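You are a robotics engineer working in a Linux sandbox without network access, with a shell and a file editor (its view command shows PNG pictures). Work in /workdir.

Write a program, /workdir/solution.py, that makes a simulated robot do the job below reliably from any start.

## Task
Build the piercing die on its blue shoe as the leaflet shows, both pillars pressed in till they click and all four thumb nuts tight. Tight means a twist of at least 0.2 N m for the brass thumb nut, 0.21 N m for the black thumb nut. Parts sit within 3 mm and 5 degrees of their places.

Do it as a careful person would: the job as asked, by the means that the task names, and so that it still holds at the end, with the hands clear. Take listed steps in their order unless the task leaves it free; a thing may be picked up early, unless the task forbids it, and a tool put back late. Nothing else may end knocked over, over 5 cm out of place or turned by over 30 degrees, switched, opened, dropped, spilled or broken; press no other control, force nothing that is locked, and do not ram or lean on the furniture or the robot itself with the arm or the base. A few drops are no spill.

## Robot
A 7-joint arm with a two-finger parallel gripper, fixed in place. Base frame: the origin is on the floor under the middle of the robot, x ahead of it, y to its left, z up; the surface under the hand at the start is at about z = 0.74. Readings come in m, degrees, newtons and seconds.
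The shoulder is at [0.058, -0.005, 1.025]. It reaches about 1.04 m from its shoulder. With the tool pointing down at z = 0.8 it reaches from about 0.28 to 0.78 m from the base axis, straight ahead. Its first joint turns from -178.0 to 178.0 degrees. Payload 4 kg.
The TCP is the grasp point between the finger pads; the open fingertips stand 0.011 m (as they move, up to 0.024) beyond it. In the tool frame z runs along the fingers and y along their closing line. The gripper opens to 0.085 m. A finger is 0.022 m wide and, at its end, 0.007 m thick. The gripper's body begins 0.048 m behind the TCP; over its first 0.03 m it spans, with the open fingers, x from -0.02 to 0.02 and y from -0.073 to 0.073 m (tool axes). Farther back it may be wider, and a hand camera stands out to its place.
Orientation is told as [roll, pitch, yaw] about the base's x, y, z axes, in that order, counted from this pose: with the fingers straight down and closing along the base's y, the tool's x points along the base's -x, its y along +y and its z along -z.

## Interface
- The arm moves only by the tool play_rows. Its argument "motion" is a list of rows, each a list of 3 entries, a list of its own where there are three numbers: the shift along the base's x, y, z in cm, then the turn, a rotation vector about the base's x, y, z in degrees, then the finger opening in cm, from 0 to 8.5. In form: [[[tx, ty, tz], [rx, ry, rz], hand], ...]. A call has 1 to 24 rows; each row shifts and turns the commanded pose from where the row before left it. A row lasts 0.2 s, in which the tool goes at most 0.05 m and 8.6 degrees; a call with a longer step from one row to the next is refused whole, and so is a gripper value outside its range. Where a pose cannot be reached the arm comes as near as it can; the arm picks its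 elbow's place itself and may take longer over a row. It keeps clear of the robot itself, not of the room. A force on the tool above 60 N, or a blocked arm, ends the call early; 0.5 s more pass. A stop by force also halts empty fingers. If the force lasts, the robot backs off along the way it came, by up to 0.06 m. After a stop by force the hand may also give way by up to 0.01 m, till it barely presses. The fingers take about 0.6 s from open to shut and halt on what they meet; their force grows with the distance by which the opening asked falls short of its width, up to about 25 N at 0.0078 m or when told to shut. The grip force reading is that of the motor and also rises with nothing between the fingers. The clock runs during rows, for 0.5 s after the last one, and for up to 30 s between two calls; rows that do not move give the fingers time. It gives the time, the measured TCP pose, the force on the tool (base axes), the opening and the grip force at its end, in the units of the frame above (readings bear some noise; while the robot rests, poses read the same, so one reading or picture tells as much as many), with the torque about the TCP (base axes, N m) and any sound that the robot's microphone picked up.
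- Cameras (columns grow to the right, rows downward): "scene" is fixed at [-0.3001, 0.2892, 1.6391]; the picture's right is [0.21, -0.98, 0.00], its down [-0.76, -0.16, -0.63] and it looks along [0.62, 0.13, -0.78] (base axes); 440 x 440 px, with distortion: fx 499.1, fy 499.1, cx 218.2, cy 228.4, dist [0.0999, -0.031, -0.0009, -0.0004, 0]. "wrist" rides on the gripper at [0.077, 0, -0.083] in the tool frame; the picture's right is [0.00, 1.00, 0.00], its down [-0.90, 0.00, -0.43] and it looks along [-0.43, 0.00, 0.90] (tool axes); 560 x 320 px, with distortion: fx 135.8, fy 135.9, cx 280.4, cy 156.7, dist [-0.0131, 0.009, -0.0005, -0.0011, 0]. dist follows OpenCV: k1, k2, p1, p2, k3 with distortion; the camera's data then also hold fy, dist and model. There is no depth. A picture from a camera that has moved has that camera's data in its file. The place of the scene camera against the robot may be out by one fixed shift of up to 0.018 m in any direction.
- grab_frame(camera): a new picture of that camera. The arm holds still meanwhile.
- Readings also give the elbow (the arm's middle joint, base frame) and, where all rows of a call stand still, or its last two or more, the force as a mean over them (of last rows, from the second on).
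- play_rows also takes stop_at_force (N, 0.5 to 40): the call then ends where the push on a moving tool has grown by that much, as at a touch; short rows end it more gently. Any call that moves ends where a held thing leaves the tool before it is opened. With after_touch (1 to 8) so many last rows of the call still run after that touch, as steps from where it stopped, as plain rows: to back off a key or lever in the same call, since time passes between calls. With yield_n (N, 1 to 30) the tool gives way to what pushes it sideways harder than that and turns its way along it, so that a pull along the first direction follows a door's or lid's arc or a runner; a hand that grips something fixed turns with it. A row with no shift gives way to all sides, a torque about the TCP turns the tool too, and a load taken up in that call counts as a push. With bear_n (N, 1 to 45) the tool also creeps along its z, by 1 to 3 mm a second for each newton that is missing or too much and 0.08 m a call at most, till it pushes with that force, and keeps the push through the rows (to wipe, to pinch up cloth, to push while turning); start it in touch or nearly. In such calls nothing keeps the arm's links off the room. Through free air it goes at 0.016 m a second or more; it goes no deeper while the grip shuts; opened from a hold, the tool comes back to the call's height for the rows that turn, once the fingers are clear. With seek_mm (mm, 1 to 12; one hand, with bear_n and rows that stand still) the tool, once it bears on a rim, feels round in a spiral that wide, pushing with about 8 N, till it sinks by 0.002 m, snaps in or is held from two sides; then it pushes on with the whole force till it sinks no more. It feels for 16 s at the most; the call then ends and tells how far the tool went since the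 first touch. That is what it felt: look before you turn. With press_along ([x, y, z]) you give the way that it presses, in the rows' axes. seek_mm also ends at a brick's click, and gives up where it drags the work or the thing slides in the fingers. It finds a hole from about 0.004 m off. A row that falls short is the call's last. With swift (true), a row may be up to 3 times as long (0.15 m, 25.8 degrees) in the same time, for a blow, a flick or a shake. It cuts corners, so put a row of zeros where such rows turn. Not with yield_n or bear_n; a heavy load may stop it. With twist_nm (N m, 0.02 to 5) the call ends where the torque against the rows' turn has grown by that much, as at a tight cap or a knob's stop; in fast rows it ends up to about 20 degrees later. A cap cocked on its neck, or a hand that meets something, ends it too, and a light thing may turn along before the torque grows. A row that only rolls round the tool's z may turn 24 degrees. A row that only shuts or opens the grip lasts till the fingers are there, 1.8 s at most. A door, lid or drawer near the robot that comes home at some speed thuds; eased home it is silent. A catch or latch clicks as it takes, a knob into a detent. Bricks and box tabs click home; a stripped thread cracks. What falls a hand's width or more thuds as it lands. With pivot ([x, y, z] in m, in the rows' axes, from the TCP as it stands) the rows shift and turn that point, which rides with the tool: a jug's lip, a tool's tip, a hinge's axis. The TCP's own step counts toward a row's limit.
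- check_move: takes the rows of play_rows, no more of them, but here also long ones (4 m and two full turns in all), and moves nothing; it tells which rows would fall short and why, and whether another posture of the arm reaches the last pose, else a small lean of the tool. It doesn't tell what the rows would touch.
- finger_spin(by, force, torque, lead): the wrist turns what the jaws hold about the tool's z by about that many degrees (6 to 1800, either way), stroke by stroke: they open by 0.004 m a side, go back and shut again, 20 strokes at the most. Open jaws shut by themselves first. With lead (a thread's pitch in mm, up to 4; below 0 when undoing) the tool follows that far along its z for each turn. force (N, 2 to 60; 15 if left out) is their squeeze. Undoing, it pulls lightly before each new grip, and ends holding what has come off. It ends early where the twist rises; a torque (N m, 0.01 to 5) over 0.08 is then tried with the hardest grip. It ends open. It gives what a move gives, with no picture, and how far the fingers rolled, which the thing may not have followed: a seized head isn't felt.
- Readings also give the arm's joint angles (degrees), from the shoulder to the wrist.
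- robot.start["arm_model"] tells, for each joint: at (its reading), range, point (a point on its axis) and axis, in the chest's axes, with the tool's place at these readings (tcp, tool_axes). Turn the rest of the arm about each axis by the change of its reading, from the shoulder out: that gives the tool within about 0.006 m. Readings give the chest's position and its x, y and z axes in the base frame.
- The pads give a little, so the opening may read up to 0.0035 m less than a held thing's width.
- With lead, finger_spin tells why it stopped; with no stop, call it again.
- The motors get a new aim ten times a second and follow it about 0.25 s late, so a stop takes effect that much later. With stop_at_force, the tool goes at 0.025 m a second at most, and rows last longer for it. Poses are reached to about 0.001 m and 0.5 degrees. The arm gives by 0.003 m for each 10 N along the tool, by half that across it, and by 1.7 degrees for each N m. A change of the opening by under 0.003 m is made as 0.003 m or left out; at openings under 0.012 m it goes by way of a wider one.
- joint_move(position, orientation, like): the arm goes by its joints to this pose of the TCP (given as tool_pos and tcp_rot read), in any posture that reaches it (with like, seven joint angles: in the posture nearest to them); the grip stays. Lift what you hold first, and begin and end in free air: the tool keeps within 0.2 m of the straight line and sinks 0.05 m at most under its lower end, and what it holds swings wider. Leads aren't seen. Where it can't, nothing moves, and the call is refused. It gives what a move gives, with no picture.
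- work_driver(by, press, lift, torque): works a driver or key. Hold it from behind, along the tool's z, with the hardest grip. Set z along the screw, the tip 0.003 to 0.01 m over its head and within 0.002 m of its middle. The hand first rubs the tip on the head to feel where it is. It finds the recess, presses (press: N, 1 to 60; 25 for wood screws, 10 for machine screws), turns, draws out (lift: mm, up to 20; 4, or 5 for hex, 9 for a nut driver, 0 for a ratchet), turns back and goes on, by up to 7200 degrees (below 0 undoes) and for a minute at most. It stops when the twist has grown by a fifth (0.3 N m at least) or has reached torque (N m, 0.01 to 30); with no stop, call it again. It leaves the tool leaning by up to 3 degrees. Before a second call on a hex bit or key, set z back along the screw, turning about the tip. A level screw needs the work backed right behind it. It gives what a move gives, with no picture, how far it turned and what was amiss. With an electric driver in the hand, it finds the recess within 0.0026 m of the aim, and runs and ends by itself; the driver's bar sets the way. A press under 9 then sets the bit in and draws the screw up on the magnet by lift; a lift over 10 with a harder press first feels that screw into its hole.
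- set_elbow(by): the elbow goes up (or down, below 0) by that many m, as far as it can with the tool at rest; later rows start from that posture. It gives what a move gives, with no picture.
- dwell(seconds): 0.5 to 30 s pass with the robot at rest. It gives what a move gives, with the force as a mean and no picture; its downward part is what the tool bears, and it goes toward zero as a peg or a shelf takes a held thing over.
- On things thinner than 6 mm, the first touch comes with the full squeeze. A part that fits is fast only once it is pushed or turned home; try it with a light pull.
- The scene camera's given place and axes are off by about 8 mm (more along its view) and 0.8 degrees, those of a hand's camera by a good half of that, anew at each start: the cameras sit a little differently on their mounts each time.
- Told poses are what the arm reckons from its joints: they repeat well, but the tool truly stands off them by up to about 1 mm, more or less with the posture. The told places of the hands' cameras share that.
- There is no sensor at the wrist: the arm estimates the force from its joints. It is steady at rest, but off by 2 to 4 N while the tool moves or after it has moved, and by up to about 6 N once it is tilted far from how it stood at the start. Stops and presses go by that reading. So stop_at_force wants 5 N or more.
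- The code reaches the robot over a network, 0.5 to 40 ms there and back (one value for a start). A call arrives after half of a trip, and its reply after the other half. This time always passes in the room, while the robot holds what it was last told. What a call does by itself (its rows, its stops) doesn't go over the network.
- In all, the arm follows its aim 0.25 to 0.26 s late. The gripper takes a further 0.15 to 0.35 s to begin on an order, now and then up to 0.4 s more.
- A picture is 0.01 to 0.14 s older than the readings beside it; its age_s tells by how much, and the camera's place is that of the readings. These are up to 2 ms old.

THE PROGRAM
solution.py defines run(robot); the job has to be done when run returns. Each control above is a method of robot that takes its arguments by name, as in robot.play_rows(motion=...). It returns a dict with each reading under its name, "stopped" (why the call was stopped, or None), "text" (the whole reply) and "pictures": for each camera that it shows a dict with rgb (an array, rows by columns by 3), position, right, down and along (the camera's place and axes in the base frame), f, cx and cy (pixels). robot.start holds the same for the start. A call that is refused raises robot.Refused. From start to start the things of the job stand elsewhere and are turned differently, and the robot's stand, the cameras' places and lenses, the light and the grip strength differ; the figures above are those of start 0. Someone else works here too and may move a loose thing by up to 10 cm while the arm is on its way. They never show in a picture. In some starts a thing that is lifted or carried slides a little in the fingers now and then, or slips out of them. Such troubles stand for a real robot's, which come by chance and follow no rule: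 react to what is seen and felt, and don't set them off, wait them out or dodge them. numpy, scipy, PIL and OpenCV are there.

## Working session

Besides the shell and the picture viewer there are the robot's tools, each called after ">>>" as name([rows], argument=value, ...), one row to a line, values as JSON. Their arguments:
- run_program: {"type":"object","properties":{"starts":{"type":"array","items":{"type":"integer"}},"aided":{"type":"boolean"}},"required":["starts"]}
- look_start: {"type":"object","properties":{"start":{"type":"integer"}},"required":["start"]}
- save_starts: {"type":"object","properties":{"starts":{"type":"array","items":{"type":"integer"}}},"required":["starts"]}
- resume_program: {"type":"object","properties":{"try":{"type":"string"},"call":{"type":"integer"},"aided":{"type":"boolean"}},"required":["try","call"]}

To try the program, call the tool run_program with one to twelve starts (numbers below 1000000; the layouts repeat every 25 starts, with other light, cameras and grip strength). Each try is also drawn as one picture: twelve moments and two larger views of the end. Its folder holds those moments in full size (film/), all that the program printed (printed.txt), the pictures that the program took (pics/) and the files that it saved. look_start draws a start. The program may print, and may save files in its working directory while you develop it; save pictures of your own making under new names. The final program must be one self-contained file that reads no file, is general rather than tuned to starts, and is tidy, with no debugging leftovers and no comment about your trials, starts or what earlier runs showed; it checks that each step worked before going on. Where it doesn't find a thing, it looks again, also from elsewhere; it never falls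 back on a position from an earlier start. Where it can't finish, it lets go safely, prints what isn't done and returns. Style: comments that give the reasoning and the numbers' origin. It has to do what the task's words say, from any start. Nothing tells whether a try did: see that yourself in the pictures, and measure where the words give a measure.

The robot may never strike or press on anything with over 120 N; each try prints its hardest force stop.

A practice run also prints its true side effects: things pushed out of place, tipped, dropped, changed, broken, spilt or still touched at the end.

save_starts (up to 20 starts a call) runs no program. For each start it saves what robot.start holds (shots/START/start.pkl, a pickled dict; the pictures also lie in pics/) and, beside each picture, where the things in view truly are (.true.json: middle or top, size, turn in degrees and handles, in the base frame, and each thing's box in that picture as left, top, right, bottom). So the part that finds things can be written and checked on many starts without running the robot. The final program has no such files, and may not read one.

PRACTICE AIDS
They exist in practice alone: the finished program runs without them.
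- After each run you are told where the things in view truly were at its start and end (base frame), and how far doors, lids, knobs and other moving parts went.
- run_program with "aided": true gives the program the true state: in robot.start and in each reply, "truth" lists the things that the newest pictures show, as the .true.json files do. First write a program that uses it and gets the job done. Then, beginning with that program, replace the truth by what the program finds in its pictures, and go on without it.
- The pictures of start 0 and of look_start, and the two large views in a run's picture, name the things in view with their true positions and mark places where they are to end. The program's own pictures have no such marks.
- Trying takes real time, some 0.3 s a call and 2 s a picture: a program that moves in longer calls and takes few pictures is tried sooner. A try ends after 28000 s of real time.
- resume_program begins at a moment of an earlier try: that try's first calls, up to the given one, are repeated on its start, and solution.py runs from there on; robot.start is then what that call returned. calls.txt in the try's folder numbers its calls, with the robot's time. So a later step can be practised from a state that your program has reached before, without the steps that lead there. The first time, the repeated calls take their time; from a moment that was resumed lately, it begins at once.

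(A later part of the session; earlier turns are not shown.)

```bash
cd /workdir; wc -l dev/src/*
```

```text
   104 dev/src/a_head.py
   205 dev/src/b_arm.py
   199 dev/src/c_view.py
   213 dev/src/d_shapes.py
   163 dev/src/e_fit.py
   297 dev/src/f_find.py
   117 dev/src/g_world.py
   225 dev/src/h_plan.py
   179 dev/src/i_scout.py
   419 dev/src/j_job.py
  2121 total
```

```bash
cd /workdir; cat dev/src/a_head.py dev/src/b_arm.py
```

```text
"""Builds the piercing die on its blue shoe, in the order of the leaflet."""
import contextlib
import dataclasses
import functools
import itertools

import cv2
import numpy as np
from scipy import ndimage
from scipy.optimize import least_squares
from scipy.spatial.transform import Rotation

MM = 0.001
UP = np.array([0.0, 0.0, 1.0])
TOOL_DOWN = np.diag([-1.0, 1.0, -1.0])  # the tool's axes at roll = pitch = yaw = 0


class Trouble(Exception):
    """A step did not work out; the text says why."""


class Lost(Trouble):
    """A part cannot be found, so that trying again is of no use."""


def unit(v):
    v = np.asarray(v, float)
    return v / np.maximum(np.linalg.norm(v, axis=-1, keepdims=True), 1e-12)


def wrap(degrees):
    return (degrees + 180.0) % 360.0 - 180.0


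def turn(axis, degrees):
    return Rotation.from_rotvec(unit(axis) * np.radians(degrees)).as_matrix()


def heading(v):
    return np.degrees(np.arctan2(v[1], v[0]))


def bearing(degrees):
    return np.array([np.cos(np.radians(degrees)), np.sin(np.radians(degrees)), 0.0])


def angle_between(a, b):
    return np.degrees(np.arccos(np.clip(unit(a) @ unit(b), -1, 1)))


def swing(a, b):
    """The smallest rotation that takes direction a to direction b."""
    axis = np.cross(a, b)
    if np.linalg.norm(axis) < 1e-9:
        axis = np.cross(a, [0.6, 0.8, 0.0])
    return turn(axis, angle_between(a, b))


class Pose:
    """A rigid placement: rotation R, then shift p."""

    def __init__(self, p=(0, 0, 0), R=np.eye(3)):
        self.p, self.R = np.array(p, float), np.array(R, float)

    def __call__(self, points):
        return np.asarray(points, float) @ self.R.T + self.p

    def __matmul__(self, other):
        return Pose(self(other.p), self.R @ other.R)

    def inv(self):
        return Pose(-self.R.T @ self.p, self.R.T)

    def shifted(self, by):
        return Pose(self.p + by, self.R)

    def raised(self, by):
        return self.shifted(UP * by)

    def at_height(self, z):
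        return self.raised(z - self.p[2])

    def nudged(self, step):
        """Shifted by step[:3] and turned by the rotation vector step[3:], both in its own axes."""
        return self @ Pose(step[:3], Rotation.from_rotvec(step[3:]).as_matrix())

    def angle_to(self, other):
        return np.degrees(Rotation.from_matrix(other.R @ self.R.T).magnitude())

    @property
    def axis(self):
        return self.R[:, 2]

    @property
    def yaw(self):
        return heading(self.R[:, 0])

    @property
    def tilt(self):
        return angle_between(self.axis, UP)


def level(p, yaw=0.0):
    return Pose(p, turn(UP, yaw))
# ---------------------------------------------------------------------------------------------
# The arm
# ---------------------------------------------------------------------------------------------

CAMERA_AT = np.array([0.077, 0.0, -0.083])  # in the tool frame
SHOULDER = np.array([0.058, -0.005, 1.025])
UPPER_ARM, FOREARM = 0.4208, 0.3143
FULL_OPEN = 0.085
MOST_ROWS = 24
OUT_OF_REACH = "out of reach"
WRIST_RANGE = 140.0  # the last joint has +-175 degrees; the elbow's swing uses up to 30 of them
WRIST_REACH = (0.255, 0.725)  # by the arm model the wrist can be 0.245 to 0.735 m from the shoulder


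def fingertip(width):
    """How far the fingertips stand beyond the TCP. They ride on a 57 mm link, which gives the
    11 mm (open) to 24 mm (nearly shut) of the data sheet."""
    return np.sqrt(0.0572 ** 2 - (width / 2 - 0.005) ** 2) - 0.0326


def tool_pose(p, yaw, pitch=0.0):
    """Fingers down. A positive pitch swings the fingertips towards the camera's side."""
    return Pose(p, turn(UP, yaw) @ turn([0, 1, 0], pitch) @ TOOL_DOWN)


def tool_yaw(pose):
    """The yaw of a tool whose closing line is about level."""
    return heading(pose.R[:, 1]) - 90.0


def wrist_of(pose):
    """From the shoulder to the middle of the wrist, which lies 0.31 m behind the TCP."""
    return pose.p - 0.31 * pose.axis - SHOULDER


def wrist_angle(pose):
    """About what the last joint reads in this pose: 0 with the camera facing away from the base."""
    return wrap(tool_yaw(pose) - heading(wrist_of(pose)) - 180.0)


def stretch(pose):
    """How awkward the pose is for the arm with its elbow up, but for the last joint: about 0 at
    ease, infinite out of reach."""
    wrist = wrist_of(pose)
    out, reach = np.hypot(*wrist[:2]), np.linalg.norm(wrist)
    if not WRIST_REACH[0] < reach < WRIST_REACH[1] or out < 0.15:
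        return np.inf
    rise = np.arctan2(wrist[2], out) + np.arccos((UPPER_ARM ** 2 + reach ** 2 - FOREARM ** 2) / (2 * UPPER_ARM * reach))
    bend = angle_between(wrist - UPPER_ARM * (np.cos(rise) * bearing(heading(wrist)) + np.sin(rise) * UP), pose.axis)
    if bend > 110:  # the sixth joint ends at 117 degrees
        return np.inf
    # A straight wrist makes its two roll joints spin against each other.
    return 0.5 * max(1 - bend / 15, 0) + 20 * max(reach - WRIST_REACH[1] + 0.025, WRIST_REACH[0] + 0.025 - reach, 0)


def strain(pose):
    """The same with the last joint."""
    wound = abs(wrist_angle(pose)) / WRIST_RANGE
    return stretch(pose) + 0.4 * wound ** 4 if wound <= 1 else np.inf


def drawn_in(pose):
    """The pose, moved towards or away from the shoulder until the arm can get there."""
    outward = bearing(heading(wrist_of(pose)))
    nearby = (pose.shifted(outward * far * MM) for far in sorted(range(-300, 200, 4), key=abs))
    return next((other for other in nearby if stretch(other) < np.inf), pose)


def line(start, end, step, spin=None):
    """Poses from start to end, at most step and 8 degrees apart. The yaw changes by spin (the
    short way if None)."""
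    if spin is None:
        spin = wrap(tool_yaw(end) - tool_yaw(start))
    rest = Rotation.from_matrix(start.R.T @ turn(UP, -spin) @ end.R).as_rotvec()
    count = int(np.ceil(max(np.linalg.norm(end.p - start.p) / step,
                            (abs(spin) + np.degrees(np.linalg.norm(rest))) / 8.0, 1e-3) - 1e-6))
    return [Pose(start.p + (end.p - start.p) * t,
                 turn(UP, spin * t) @ start.R @ Rotation.from_rotvec(rest * t).as_matrix())
            for t in np.arange(1, count + 1) / count]


def within_reach(start, poses, step):
    """The way from start through the poses, drawn in where it has to be."""
    poses = [drawn_in(pose) for pose in poses]
    return [pose for a, b in zip([start] + poses, poses)
            for pose in (line(a, b, step) if np.linalg.norm(b.p - a.p) > 1.2 * step else [b])]


def sweep(start, end, step=0.04):
    """Like line, but on an arc round the base, and without crossing the last joint's stop."""
    arc = wrap(heading(wrist_of(end)) - heading(wrist_of(start)))
    spin = arc + wrist_angle(end) - wrist_angle(start)
    a, b = start.p - SHOULDER, turn(UP, -arc) @ (end.p - SHOULDER)
    length = np.linalg.norm(b - a) + np.radians(abs(arc)) * max(np.hypot(*a[:2]), np.hypot(*b[:2]))
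    poses = line(start, end, step * max(np.linalg.norm(end.p - start.p), 1e-6) / max(length, 1e-6), spin)
    shares = np.arange(1, len(poses) + 1) / len(poses)
    return [Pose(SHOULDER + turn(UP, arc * t) @ (a + (b - a) * t), pose.R) for t, pose in zip(shares, poses)]


class Arm:
    """Moves to absolute poses by way of the relative rows, and keeps track of the commanded pose,
    which differs from the measured one while the tool bears on something."""

    def __init__(self, robot):
        self.robot = robot
        self.opening, self.clicked = FULL_OPEN, False
        self._note(robot.start)

    def _note(self, reply, aim=None):
        rotation = Rotation.from_euler("xyz", reply["tcp_rot"], degrees=True).as_matrix()
        self.pose, self.width = Pose(reply["tool_pos"], rotation @ TOOL_DOWN), reply["width"]
        self.stopped = reply["stopped"] or (OUT_OF_REACH if OUT_OF_REACH in reply["text"] else None)
        self.clicked |= any(sound in str(reply.get("heard")) for sound in ("snap", "click"))
        self.aim = self.pose if aim is None or self.stopped else aim
        if DEBUG: self.reply, self.joints = reply, reply["joint angles"]

    def _rows(self, poses):
        """The rows through the poses, and the pose at which they end. The robot leaves out shifts of
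        a few hundredths of a mm, so these are saved up till they make a step of 0.2 mm."""
        rows, last = [], self.aim
        for pose in poses:
            shift = np.round((pose.p - last.p) / (0.2 * MM)) * 0.2 * MM
            spin = np.degrees(Rotation.from_matrix(pose.R @ last.R.T).as_rotvec())
            rows.append([(shift * 100).tolist(), spin.tolist(), self.opening * 100])
            last = Pose(last.p + shift, pose.R)
        return rows, last

    def play(self, poses, **options):
        """Runs through the poses, a row each. True if nothing stopped it."""
        for first in range(0, len(poses), MOST_ROWS):
            rows, end = self._rows(poses[first:first + MOST_ROWS])
            self._note(self.robot.play_rows(motion=rows, **options), end)
            if self.stopped:
                return False
        return True

    def follow(self, poses):
        """Runs through the poses, which lie in free air, and comes to rest. The joints stick and
        slip by 0.5 mm round the commanded pose, so the reading only gets a share in its estimate."""
        if not self.play(poses + poses[-1:] * 2):
            raise Trouble(f"the arm was held up ({self.stopped})")
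        miss = self.pose.p - self.aim.p
        if np.linalg.norm(miss) > 8 * MM:
            raise Trouble("the arm was held up")
        lag = Rotation.from_matrix(self.pose.R @ self.aim.R.T).as_rotvec()
        self.aim = Pose(self.aim.p + 0.35 * miss, Rotation.from_rotvec(0.35 * lag).as_matrix() @ self.aim.R)

    def move(self, end, step=0.02):
        self.follow(line(self.aim, end, step))

    def jump(self, pose):
        """Goes to a pose high over the table by the joints, into a posture with the elbow on top."""
        like = [heading(wrist_of(pose)), 20, 0, 90, 0, 70, wrist_angle(pose)]
        angles = Rotation.from_matrix(pose.R @ TOOL_DOWN).as_euler("xyz", degrees=True)
        try:
            self._note(self.robot.joint_move(position=pose.p.tolist(), orientation=angles.tolist(), like=like))
        except self.robot.Refused:
            self.play(within_reach(self.aim, sweep(self.aim, pose), 0.04))

    def feel(self, z, force=6.0, step=2 * MM):
        """Goes straight up or down to z, or till the force has changed by that much. True if it was
        stopped. The force reading jumps by several newtons in free air too, so a stop only counts
        when the next one comes at the same height."""
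        column = self.aim
        for _ in range(4):
            before = self.pose.p[2]
            rows = line(self.aim, column.at_height(z), max(step, abs(z - self.aim.p[2]) / (MOST_ROWS - 1)))
            if self.play(rows, stop_at_force=force):
                return False
            if "row's line" not in self.stopped:
                break
            self.aim = column.at_height(self.pose.p[2])
            if abs(self.pose.p[2] - before) < MM:
                break
        return True

    def dab(self, z):
        """Goes down to z in small steps, till the tool no longer follows. True in that case. As the
        arm gives, a step makes under 4 N, which is less than the force reading can tell."""
        while self.pose.p[2] > z:
            before = self.pose.p[2]
            self.play([self.aim.at_height(before - 1.7 * MM)] * 3)
            if DEBUG: self.dabs = getattr(self, 'dabs', []) + [round((before - self.pose.p[2]) * 1000, 1)]
            if self.pose.p[2] > before - 0.5 * MM:
                return True
        return False

    def press(self, force):
        """Pushes down by that force. The arm gives by about 0.5 mm for each newton."""
        self.feel(self.pose.p[2] - (3 + 0.6 * force) * MM, force, MM)

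    def seek(self, reach_mm, force):
        """Bears down and feels round for a hole."""
        self.play([self.aim] * 3, bear_n=force, seek_mm=reach_mm, press_along=[0, 0, -1])
        self.aim = self.pose

    def roll(self, degrees, step=13.0, lead=0.0, **options):
        """Turns the tool about its own axis, clockwise from above, and sinks by lead for each turn.
        True if it got round. Rows of over 13 degrees outrun the last joint and swing the elbow."""
        angles = np.linspace(0, degrees, int(np.ceil(abs(degrees) / step)) + 1)[1:]
        return self.play([self.aim @ level(UP * lead * angle / 360, angle) for angle in angles], **options)

    def grip(self, opening):
        self.opening = float(np.clip(opening, 0.0, FULL_OPEN))
        self.play([self.aim])
```

```bash
cd /workdir; cat dev/src/c_view.py dev/src/d_shapes.py
```

```text
# ---------------------------------------------------------------------------------------------
# Pictures
# ---------------------------------------------------------------------------------------------


def box_corners(x, y, z):
    return np.array([[a, b, c] for a in x for b in y for c in z], float)


def finger_boxes(width):
    """Boxes (x, y and z range, tool frame) round one finger and its links, from the data sheet
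    and the hand camera's own view of them."""
    inner, tip = width / 2, fingertip(width)
    return [((-0.011, 0.011), (inner, inner + 0.0075), (tip - 0.019, tip)),
            ((-0.008, 0.008), (inner + 0.0075, inner + 0.0105), (tip - 0.019, tip - 0.007)),
            ((-0.011, 0.011), (inner, inner + 0.014), (tip - 0.042, tip - 0.019)),
            ((-0.0195, 0.0195), (inner + 0.001, inner + 0.014), (-0.05, tip - 0.038)),
            ((-0.0135, 0.0135), (inner + 0.014, inner + 0.031), (tip - 0.058, tip - 0.043)),
            ((-0.008, 0.008), (inner + 0.014, min(inner + 0.05, 0.073)), (-0.05, tip - 0.056)),
            ((-0.02, 0.02), (0.0, 0.063 + 0.12 * width), (-0.095, -0.05))]


class View:
    """One picture with its camera. `mount` corrects the told data of the hand camera: its place
    (3), its turn (3), its focal length and the middle of its picture (2)."""

    def __init__(self, picture, tool=None, width=FULL_OPEN, mount=np.zeros(9)):
        self.rgb = np.array(picture["rgb"][..., :3], np.float32)
        u, _, vt = np.linalg.svd(np.array([picture["right"], picture["down"], picture["along"]], float).T)
        self.told = Pose(picture["position"], u @ vt)
        self.lens = np.array([picture["f"], picture.get("fy", picture["f"]), picture["cx"], picture["cy"]], float)
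        self.dist = np.array(picture.get("dist", np.zeros(5)), float)
        self.tool, self.width, self.layers = tool, width, {}
        self.size = np.array(self.rgb.shape[1::-1])
        self.remount(mount)

    def remount(self, mount):
        self.mount, self.camera = mount, self.told.nudged(mount[:6])
        self.focal, self.centre = self.lens[:2] + mount[6], self.lens[2:] + mount[7:]
        self.__dict__.pop("free", None)
        return self

    def free(self):
        """1 where the gripper hides nothing."""
        free = np.zeros(self.rgb.shape[:2], np.uint8)
        free[2:-2, 2:-2] = 1
        if self.tool is not None:
            for x, y, z in finger_boxes(self.width):
                for side in (1, -1):
                    corners = self.project(self.tool(box_corners(x, side * np.array(y), z)))
                    cv2.fillConvexPoly(free, cv2.convexHull(np.clip(corners, -2e3, 2e3).round().astype(np.int32)), 0)
            free[int(self.centre[1] + 0.68 * self.focal[1]):] = 0
        return cv2.erode(free, np.ones((3, 3), np.uint8))

    def project(self, points):
        q = (np.asarray(points, float) - self.camera.p) @ self.camera.R
        x, y = np.moveaxis(q[..., :2] / np.maximum(q[..., 2:], 1e-3), -1, 0)
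        k1, k2, p1, p2 = self.dist[:4]
        # The lens polynomial folds back far outside the picture, so it is held there.
        r2 = np.minimum(x * x + y * y, 1.2 * np.sum((self.size / 2 / self.focal) ** 2))
        gain = 1 + k1 * r2 + k2 * r2 * r2 + np.clip(2 * (p1 * y + p2 * x), -0.1, 0.1)
        return np.stack([x * gain + p2 * r2, y * gain + p1 * r2], -1) * self.focal + self.centre

    def rays(self, pixels):
        matrix = np.array([[self.focal[0], 0, self.centre[0]], [0, self.focal[1], self.centre[1]], [0, 0, 1]])
        xy = cv2.undistortPoints(np.asarray(pixels, float).reshape(-1, 1, 2), matrix, self.dist)[:, 0]
        return unit(np.c_[xy, np.ones(len(xy))] @ self.camera.R.T)

    def onto(self, pixels, z):
        """Where the pixels' rays meet the level plane at z."""
        rays = self.rays(pixels)
        return self.camera.p + rays * ((z - self.camera.p[2]) / np.minimum(rays[:, 2:], -1e-3))

    def sample(self, pixels, image=None, how=cv2.INTER_LINEAR):
        """The image's values at the pixels (the picture's own by default)."""
        image = self.rgb if image is None else image
        grid = np.clip(pixels, -1e4, 1e4).astype(np.float32)
        count = grid.size // 2
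        # remap wants a map of fewer than 32767 rows and columns.
        rows = np.resize(grid, (count // 1024 + 1, 1024, 2))
        values = cv2.remap(image, rows, None, how).reshape((-1,) + image.shape[2:])
        return values[:count].reshape(grid.shape[:-1] + image.shape[2:])

    def slopes(self):
        """The colour structure tensor (xx, xy, yy), relative to the brightness around."""
        smooth = cv2.GaussianBlur(self.rgb, (0, 0), 0.6)
        scale = 8 * (cv2.GaussianBlur(self.rgb.mean(2), (0, 0), 2)[..., None] + 25)
        dx, dy = cv2.Sobel(smooth, -1, 1, 0) / scale, cv2.Sobel(smooth, -1, 0, 1) / scale
        return np.dstack([(dx * dx).sum(2), (dx * dy).sum(2), (dy * dy).sum(2)])

    def tint(self):
        """log(red / green) and log(green / blue), which are the same in light and shade, and log(green)."""
        logs = np.log(cv2.GaussianBlur(self.rgb, (0, 0), 0.7) + 8)
        return np.dstack([logs[..., :2] - logs[..., 1:], logs[..., 1]])

    def colours(self, wood):
        """Tells the materials apart by their tint against that of the board, which takes out the
        camera's colour cast. The two ratios differ from the board's by about: table -0.06 -0.11,
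        rack 0.07 0.03, steel -0.18 -0.3, black -0.21 -0.39, blue -0.4 -0.57, brass 0 0.3, red 0.7 -0.2."""
        red, yellow, light = np.moveaxis(self.tint - wood, -1, 0)
        pale = -(red + yellow)
        blue = ramp(pale, 0.72, 0.85)
        grey = ramp(pale, 0.28, 0.4) * (1 - blue)
        # Round steel mostly mirrors the wood, and is only a little paler than the wood round it.
        around = cv2.medianBlur(np.clip(100 * (pale + 1), 0, 255).astype(np.uint8), 25) / 100 - 1
        self.layers = {"red": ramp(red, 0.25, 0.45), "brass": ramp(yellow - 0.5 * red, 0.08, 0.22), "blue": blue,
                       "grey": grey, "black": grey * (0.6 + 0.4 * ramp(-light, 0.15, 0.4)),
                       "steel": np.maximum(grey, ramp(pale - around, 0.07, 0.18) * (around < 0.25) * (1 - blue)),
                       "board": ramp(-pale, -0.12, -0.06), "rack": ramp(red, 0.02, 0.06) * ramp(-red, -0.3, -0.2)}
        return self

    def clear_of(self, things, outlined=()):
        """1 where none of the things is in the picture, nor an edge or a rod of the outlined ones."""
        clear = np.ones(self.rgb.shape[:2], np.uint8)
        for thing in {*things, *outlined}:
            for solid in thing.shape.solids:
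                points = thing.pose(np.vstack([rim_of(solid, z) for z in np.linspace(*solid[5:], 5)]))
                points = points[(points - self.camera.p) @ self.camera.axis > 0.01]
                if len(points) and (thing in things or solid[4]):
                    cv2.fillConvexPoly(clear, cv2.convexHull(self.project(points).round().astype(np.int32)), 0)
        for thing in outlined:
            points, tangents, visible = thing.shape.outline(thing.pose.inv()(self.camera.p)[None])
            dashes = thing.pose(points[0, :, None] + tangents[:, None] * [[-0.5], [0.5]] * thing.shape.spacing)
            dashes = dashes[visible[0] & np.all((dashes - self.camera.p) @ self.camera.axis > 0.02, 1)]
            cv2.polylines(clear, self.project(dashes).round().astype(np.int32), False, 0, 2)
        return cv2.erode(clear, np.ones((3, 3), np.uint8))

    def sees(self, pixels):
        return self.sample(pixels, self.free, cv2.INTER_NEAREST) > 0

    def pixel_size(self, point):
        return np.linalg.norm(point - self.camera.p) / self.focal[0]


class Grid:
    """A level map: cell (row, column) lies at frame([column, row] * cell - half)."""

    def __init__(self, frame, half, cell):
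        self.frame, self.cell = frame, cell
        self.half = np.round(np.array(half) / cell) * cell
        x, y = (np.arange(-h, h + cell / 2, cell) for h in self.half)
        self.local = np.stack(np.meshgrid(x, y), -1)

    def points(self, z):
        points = self.local @ self.frame.R[:, :2].T + self.frame.p
        points[..., 2] = z
        return points

    def at(self, column_row, z):
        return self.frame(np.r_[np.array(column_row) * self.cell - self.half, 0.0]) * [1, 1, 0] + z * UP

    def warp(self, view, image, z):
        """The image as if it were painted on the level plane at z, and where that is in view."""
        pixels = view.project(self.points(z))
        return view.sample(pixels, image), view.sees(pixels)

    def fuse(self, views, images, z):
        """One map from several views; each place comes from those that see it most from above."""
        total, weights = 0.0, 1e-20
        for view, image in zip(views, images):
            values, seen = self.warp(view, image, z)
            weight = seen * unit(view.camera.p - self.points(z))[..., 2] ** 16
            total, weights = total + values * weight, weights + weight
        return (total / weights).astype(np.float32)


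def ramp(value, low, high):
    return np.clip((value - low) / (high - low), 0, 1).astype(np.float32)


def blueness(rgb):
    """Above 0 on blue paint, about -0.05 on steel and -0.25 on wood, whatever the brightness."""
    return (rgb[..., 2] - rgb[..., 0]) / (rgb.sum(-1) + 20)


def best_matches(grid, z, layer, paint, reach, yaws, count=1):
    """Slides a pattern over a map. paint(x, y) gives its weights in the thing's own axes, out to
    reach. Returns the poses and scores of the best matches that lie apart from each other."""
    steps = np.arange(-int(reach / grid.cell), int(reach / grid.cell) + 1) * grid.cell
    u, v = np.meshgrid(steps, steps)
    scores = np.array([cv2.filter2D(layer, -1, paint(c * u + s * v, c * v - s * u).astype(np.float32),
                                    borderType=cv2.BORDER_CONSTANT) for c, s, _ in map(bearing, yaws)])
    best, matches = scores.max(0), []
    for _ in range(count):
        _, score, _, cell = cv2.minMaxLoc(best)
        matches.append((level(grid.at(cell, z), grid.frame.yaw + yaws[scores[:, cell[1], cell[0]].argmax()]), score))
        cv2.circle(best, cell, int(np.clip(0.5 * reach, 0.012, 0.03) / grid.cell), -1.0, -1)
    return matches


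def mean_over(mask):
    return mask / max(mask.sum(), 1)


def inside(x, y, length, width, margin=0.0):
    return (np.abs(x) < length / 2 + margin) & (np.abs(y) < width / 2 + margin)
# ---------------------------------------------------------------------------------------------
# Shapes. Sizes are in mm, measured on the parts with the hand camera and the gripper.
# ---------------------------------------------------------------------------------------------


def box(length, width, low, high, x=0.0, y=0.0):
    return np.array([x, y, length / 2, width / 2, 0.0, low, high]) * MM


def rod(radius, low, high, x=0.0, y=0.0):
    return np.array([x, y, 0.0, 0.0, radius, low, high]) * MM


def bores(radius, z, places):
    return [rod(radius, z, z, x, y) for x, y in places]


def row(*xs):
    return [(x, 0.0) for x in xs]


def ring_points(solid, z, spacing):
    """Points round a box or rod at height z, and the direction of its outline there."""
    x, y, hx, hy, radius = solid[:5]
    if radius:
        count = max(12, int(2 * np.pi * radius / spacing))
        a = np.arange(count) * 2 * np.pi / count
        return (np.c_[x + radius * np.cos(a), y + radius * np.sin(a), 0 * a + z],
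                np.c_[-np.sin(a), np.cos(a), 0 * a])
    corners = np.array([[x - hx, y - hy, z], [x + hx, y - hy, z], [x + hx, y + hy, z], [x - hx, y + hy, z]])
    sides = [line_points(corners[i - 1], corners[i], spacing) for i in range(4)]
    return tuple(np.vstack(part) for part in zip(*sides))


def rim_of(solid, z):
    """Points whose hull is the outline of a box or rod at height z."""
    x, y, hx, hy, radius = solid[:5]
    return ring_points(solid, z, 4 * MM)[0] if radius else box_corners((x - hx, x + hx), (y - hy, y + hy), [z])


def line_points(a, b, spacing):
    count = max(1, int(round(np.linalg.norm(b - a) / spacing)))
    return a + ((np.arange(count) + 0.5) / count)[:, None] * (b - a), np.tile(unit(b - a), (count, 1))


def skin_points(solid, spacing):
    """Points all over the surface of a box or rod."""
    x, y, hx, hy, radius, low, high = solid
    if not radius:
        ranges = (x - hx, x + hx), (y - hy, y + hy), (low, high)
        axes = [np.linspace(a, b, int(np.ceil((b - a) / spacing)) + 1) for a, b in ranges]
        points = np.stack(np.meshgrid(*axes), -1).reshape(-1, 3)
        return points[np.any((points == points.min(0)) | (points == points.max(0)), 1)]
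    heights = np.linspace(low, high, int(np.ceil((high - low) / spacing)) + 1)
    walls = [ring_points(solid, z, spacing)[0] for z in heights]
    ends = [ring_points(np.r_[x, y, 0, 0, r], z, spacing)[0]
            for r in np.arange(radius - spacing, 0, -spacing) for z in (low, high)]
    return np.vstack(walls + ends)


class Shape:
    """Upright boxes and rods in a thing's own axes, with the rims of its holes."""

    def __init__(self, name, colour, solids, rims=(), spacing=3.0):
        self.name, self.colour = name, colour
        self.solids, self.spacing = np.array(solids), spacing * MM
        self.round = bool(self.solids[:, 4].all())
        reach = self.solids[:, 2:4] + self.solids[:, 4:5]
        self.low = np.r_[(self.solids[:, :2] - reach).min(0), self.solids[:, 5].min()]
        self.high = np.r_[(self.solids[:, :2] + reach).max(0), self.solids[:, 6].max()]
        self.middle = (self.low + self.high) / 2
        self.size = self.high - self.low
        self.radius = np.linalg.norm(self.size) / 2
        lines = [ring_points(s, z, self.spacing) for s in self.solids for z in s[5:]]
        lines += [ring_points(rim, rim[5], min(self.spacing, 3 * MM)) for rim in rims]
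        for x, y, hx, hy, _, low, high in self.solids[self.solids[:, 4] == 0]:
            lines += [line_points(corner + low * UP, corner + high * UP, self.spacing)
                      for corner in box_corners((x - hx, x + hx), (y - hy, y + hy), (0,))]
        self.points, self.tangents = (np.vstack(part) for part in zip(*lines))

    def skin(self):
        return np.vstack([skin_points(solid, 5 * MM) for solid in self.solids])

    def corners(self):
        """The points that it can rest on."""
        return np.vstack([ring_points(solid, z, 4 * MM)[0] for solid in self.solids
                          for z in np.linspace(*solid[5:], 2 + int((solid[6] - solid[5]) / 0.012) * self.round)])

    def distance(self, points):
        """From the points (own axes) to the surface; below 0 inside."""
        nearest = np.inf
        for x, y, hx, hy, radius, low, high in self.solids:
            u, v = np.abs(points[..., 0] - x) - hx, np.abs(points[..., 1] - y) - hy
            side = np.hypot(np.maximum(u, 0), np.maximum(v, 0)) + np.minimum(np.maximum(u, v), 0) - radius
            end = np.maximum(low - points[..., 2], points[..., 2] - high)
            nearest = np.minimum(nearest, np.hypot(np.maximum(side, 0), np.maximum(end, 0))
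                                 + np.minimum(np.maximum(side, end), 0))
        return nearest

    def blocks(self, eye, points, grow=-0.15 * MM):
        """Whether the shape is in the way from the eye to each point (own axes). It is shrunk a
        little so that it does not hide its own edges."""
        ray = points - eye
        ray = np.where(np.abs(ray) < 1e-9, 1e-9, ray)
        hit = np.zeros(ray.shape[:-1], bool)
        for x, y, hx, hy, radius, low, high in self.solids:
            half = np.array([hx + radius, hy + radius, (high - low) / 2]) + grow
            start = eye - [x, y, (low + high) / 2]
            a, b = (-half - start) / ray, (half - start) / ray
            enter, leave = np.minimum(a, b).max(-1), np.maximum(a, b).min(-1)
            if radius:
                squared = np.sum(ray[..., :2] ** 2, -1)
                closest = -np.sum(start[..., :2] * ray[..., :2], -1) / squared
                chord = closest ** 2 - (np.sum(start[..., :2] ** 2, -1) - half[0] ** 2) / squared
                chord = np.where(chord > 0, np.sqrt(np.abs(chord)), -1.0)
                enter, leave = np.maximum(enter, closest - chord), np.minimum(leave, closest + chord)
            hit |= np.maximum(enter, 0) < np.minimum(leave, 1)
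        return hit

    def outline(self, eyes):
        """Edge points and their directions as seen from each of the eyes (own axes, shape (n, 3)):
        the fixed edges and the flanks of the rods. Also tells which of them are in sight."""
        points = [np.broadcast_to(self.points, (len(eyes),) + self.points.shape)]
        for x, y, _, _, radius, low, high in self.solids[self.solids[:, 4] > 0]:
            towards = eyes[:, :2] - [x, y]
            spread = np.arccos(np.minimum(radius / np.linalg.norm(towards, axis=1), 1))
            heights = line_points(low * UP, high * UP, self.spacing)[0]
            for side in (1, -1):
                a = np.arctan2(towards[:, 1], towards[:, 0]) + side * spread
                points.append(np.c_[x + radius * np.cos(a), y + radius * np.sin(a), 0 * a][:, None] + heights)
        points = np.concatenate(points, 1)
        tangents = np.vstack([self.tangents, np.tile(UP, (points.shape[1] - len(self.tangents), 1))])
        return points, tangents, ~self.blocks(eyes[:, None], points)


class Part(Shape):
    """A part of the die; its frame is on the face that it will sit on. The fingers take its first
    solid, `depth` mm down from the top."""

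    def __init__(self, name, colour, solids, rims=(), spacing=3.0, depth=8.0):
        super().__init__(name, colour, solids, rims, spacing)
        _, _, _, half_width, radius, self.foot, self.top = self.solids[0]
        self.width, self.depth = 2 * (half_width + radius), depth * MM
        self.reversible = len(solids) == 1 and self.round
        self.centre = self.middle if self.round else UP * self.top / 2  # a plate's studs don't count
        self.long = self.round and self.size[2] > 0.05
        self.stands = self.low[2] == 0  # those with a shaft need a hole to stand in


class Thing:
    def __init__(self, shape, pose):
        self.shape, self.pose = shape, pose

    @property
    def middle(self):
        return self.pose(self.shape.middle)

    def distance(self, points):
        return self.shape.distance((points - self.pose.p) @ self.pose.R)

    def hides(self, eye, points, grow=0.0):
        own = self.pose.inv()
        return self.shape.blocks(own(eye), own(points), grow)


# The shoe's frame is on its top face: x along it, y towards the stop pin, away from the stripe.
SHOE = Shape("shoe", "blue", [box(250, 110, -22, 0), box(229, 6.4, 0, 1, y=-48.4),
                              rod(3.9, 0, 39, -50), rod(3.9, 0, 39, 50)],
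             bores(9.1, 0, row(-100, 100)) + bores(2.6, 0, [(0, 32)]), spacing=6)
STRIPE = Shape("stripe", "brass", SHOE.solids[1:2], spacing=50)
BOARD = Shape("board", None, [box(800, 370, -12, 0)], spacing=15)
# The table ends 12 mm in front of the board. What shows beyond it, in the board's frame:
FLOOR = Shape("floor", "grey", [box(100, 300, -13, -12, x, -346) for x in range(-700, 701, 100)], spacing=500)
TABLE = Shape("table", None, [box(3000, 3000, -50, 0)], spacing=500)
# The leaflet's frame is on its foot line, with z up along its face, which leans back by 30 degrees.
LEAFLET = Shape("leaflet", None, [box(460, 150, 0, 320, y=75)], spacing=100)

PIN = Part("stop pin", "steel", [rod(7, 0, 21), rod(6, 21, 22), rod(2.5, -16, 0)], depth=18)
BLOCK = Part("die block", "grey", [box(128, 44, 0, 16)],
             bores(3.7, 16, row(-50, 50)) + bores(7.7, 16, row(-26, 0, 26)), spacing=5, depth=14)
BUTTON = Part("die button", "brass", [rod(7.8, 0, 16)], bores(3.2, 16, row(0)) + bores(3.2, 0, row(0)))
STRIPPER = Part("stripper plate", "grey", [box(128, 36, 0, 13)],
                bores(3.7, 13, row(-50, 50)) + bores(3.2, 13, row(-26, 0, 26)), spacing=5, depth=11)
BRASS_NUT = Part("brass thumb nut", "brass", [rod(12.8, 5, 14), rod(8, 0, 5)],
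                 bores(3.5, 14, row(0)) + bores(3.5, 0, row(0)), depth=12)
PILLAR = Part("guide pillar", "steel", [rod(9.2, 5, 105), rod(15, 0, 5), rod(9, -18, 0)], spacing=4, depth=40)
SPRING = Part("die spring", "red", [rod(15.5, 0, 55)], bores(10.2, 55, row(0)) + bores(10.2, 0, row(0)),
              spacing=4, depth=20)
HOLDER = Part("punch holder", "blue", [box(240, 46, 0, 18), rod(3.9, 18, 46, -50), rod(3.9, 18, 46, 50)],
              bores(9.4, 18, row(-100, 100)) + bores(2.7, 18, row(-26, 0, 26)), spacing=6, depth=16)
PUNCH = Part("piercing punch", "steel", [rod(6.5, 0, 10), rod(2.5, -56, 0)], depth=9)
SHANK = Part("shank plate", "grey", [box(128, 36, 0, 20), rod(12, 20, 55)],
             bores(3.7, 20, row(-50, 50)), spacing=5, depth=17)
BLACK_NUT = Part("black thumb nut", "black", [rod(14.8, 5, 14), rod(9, 0, 5)],
                 bores(3.5, 14, row(0)) + bores(3.5, 0, row(0)), depth=12)

TIGHT = {BRASS_NUT: 0.2, BLACK_NUT: 0.21}  # N m, from the task

# The rack's holes, and how high a part's frame stands over the rack when it is in its hole (mm).
RACK_PLACES = [(PIN, (72.5, 32.5, 0)), (PILLAR, (7.5, 32.5, 0)), (PILLAR, (-62.5, 32.5, 0)),
               (PUNCH, (52.5, -37.5, 26)), (PUNCH, (-7.5, -37.5, 26)), (PUNCH, (-67.5, -37.5, 26))]

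RACK = Shape("rack", "rack", [box(195, 125, -30, 0)],
             [rod(part.solids[-1, 4] / MM, 0, 0, x, y) for part, (x, y, _) in RACK_PLACES], spacing=6)

# The leaflet's steps: the part, its places on the shoe, the height of its seat, and how far over
# the seat it begins to go into its hole or onto its studs (all in mm).
STEPS = [(PIN, [(0, 32)], 0, 16), (BLOCK, row(0), 0, 39), (BUTTON, row(-26, 0, 26), 0, 16),
         (STRIPPER, row(0), 16, 23), (BRASS_NUT, row(-50, 50), 29, 10), (PILLAR, row(-100, 100), 0, 18),
         (SPRING, row(-100, 100), 5, 100), (HOLDER, row(0), 60, 45), (PUNCH, row(-26, 0, 26), 78, 56),
         (SHANK, row(0), 78, 28), (BLACK_NUT, row(-50, 50), 98, 8)]
```

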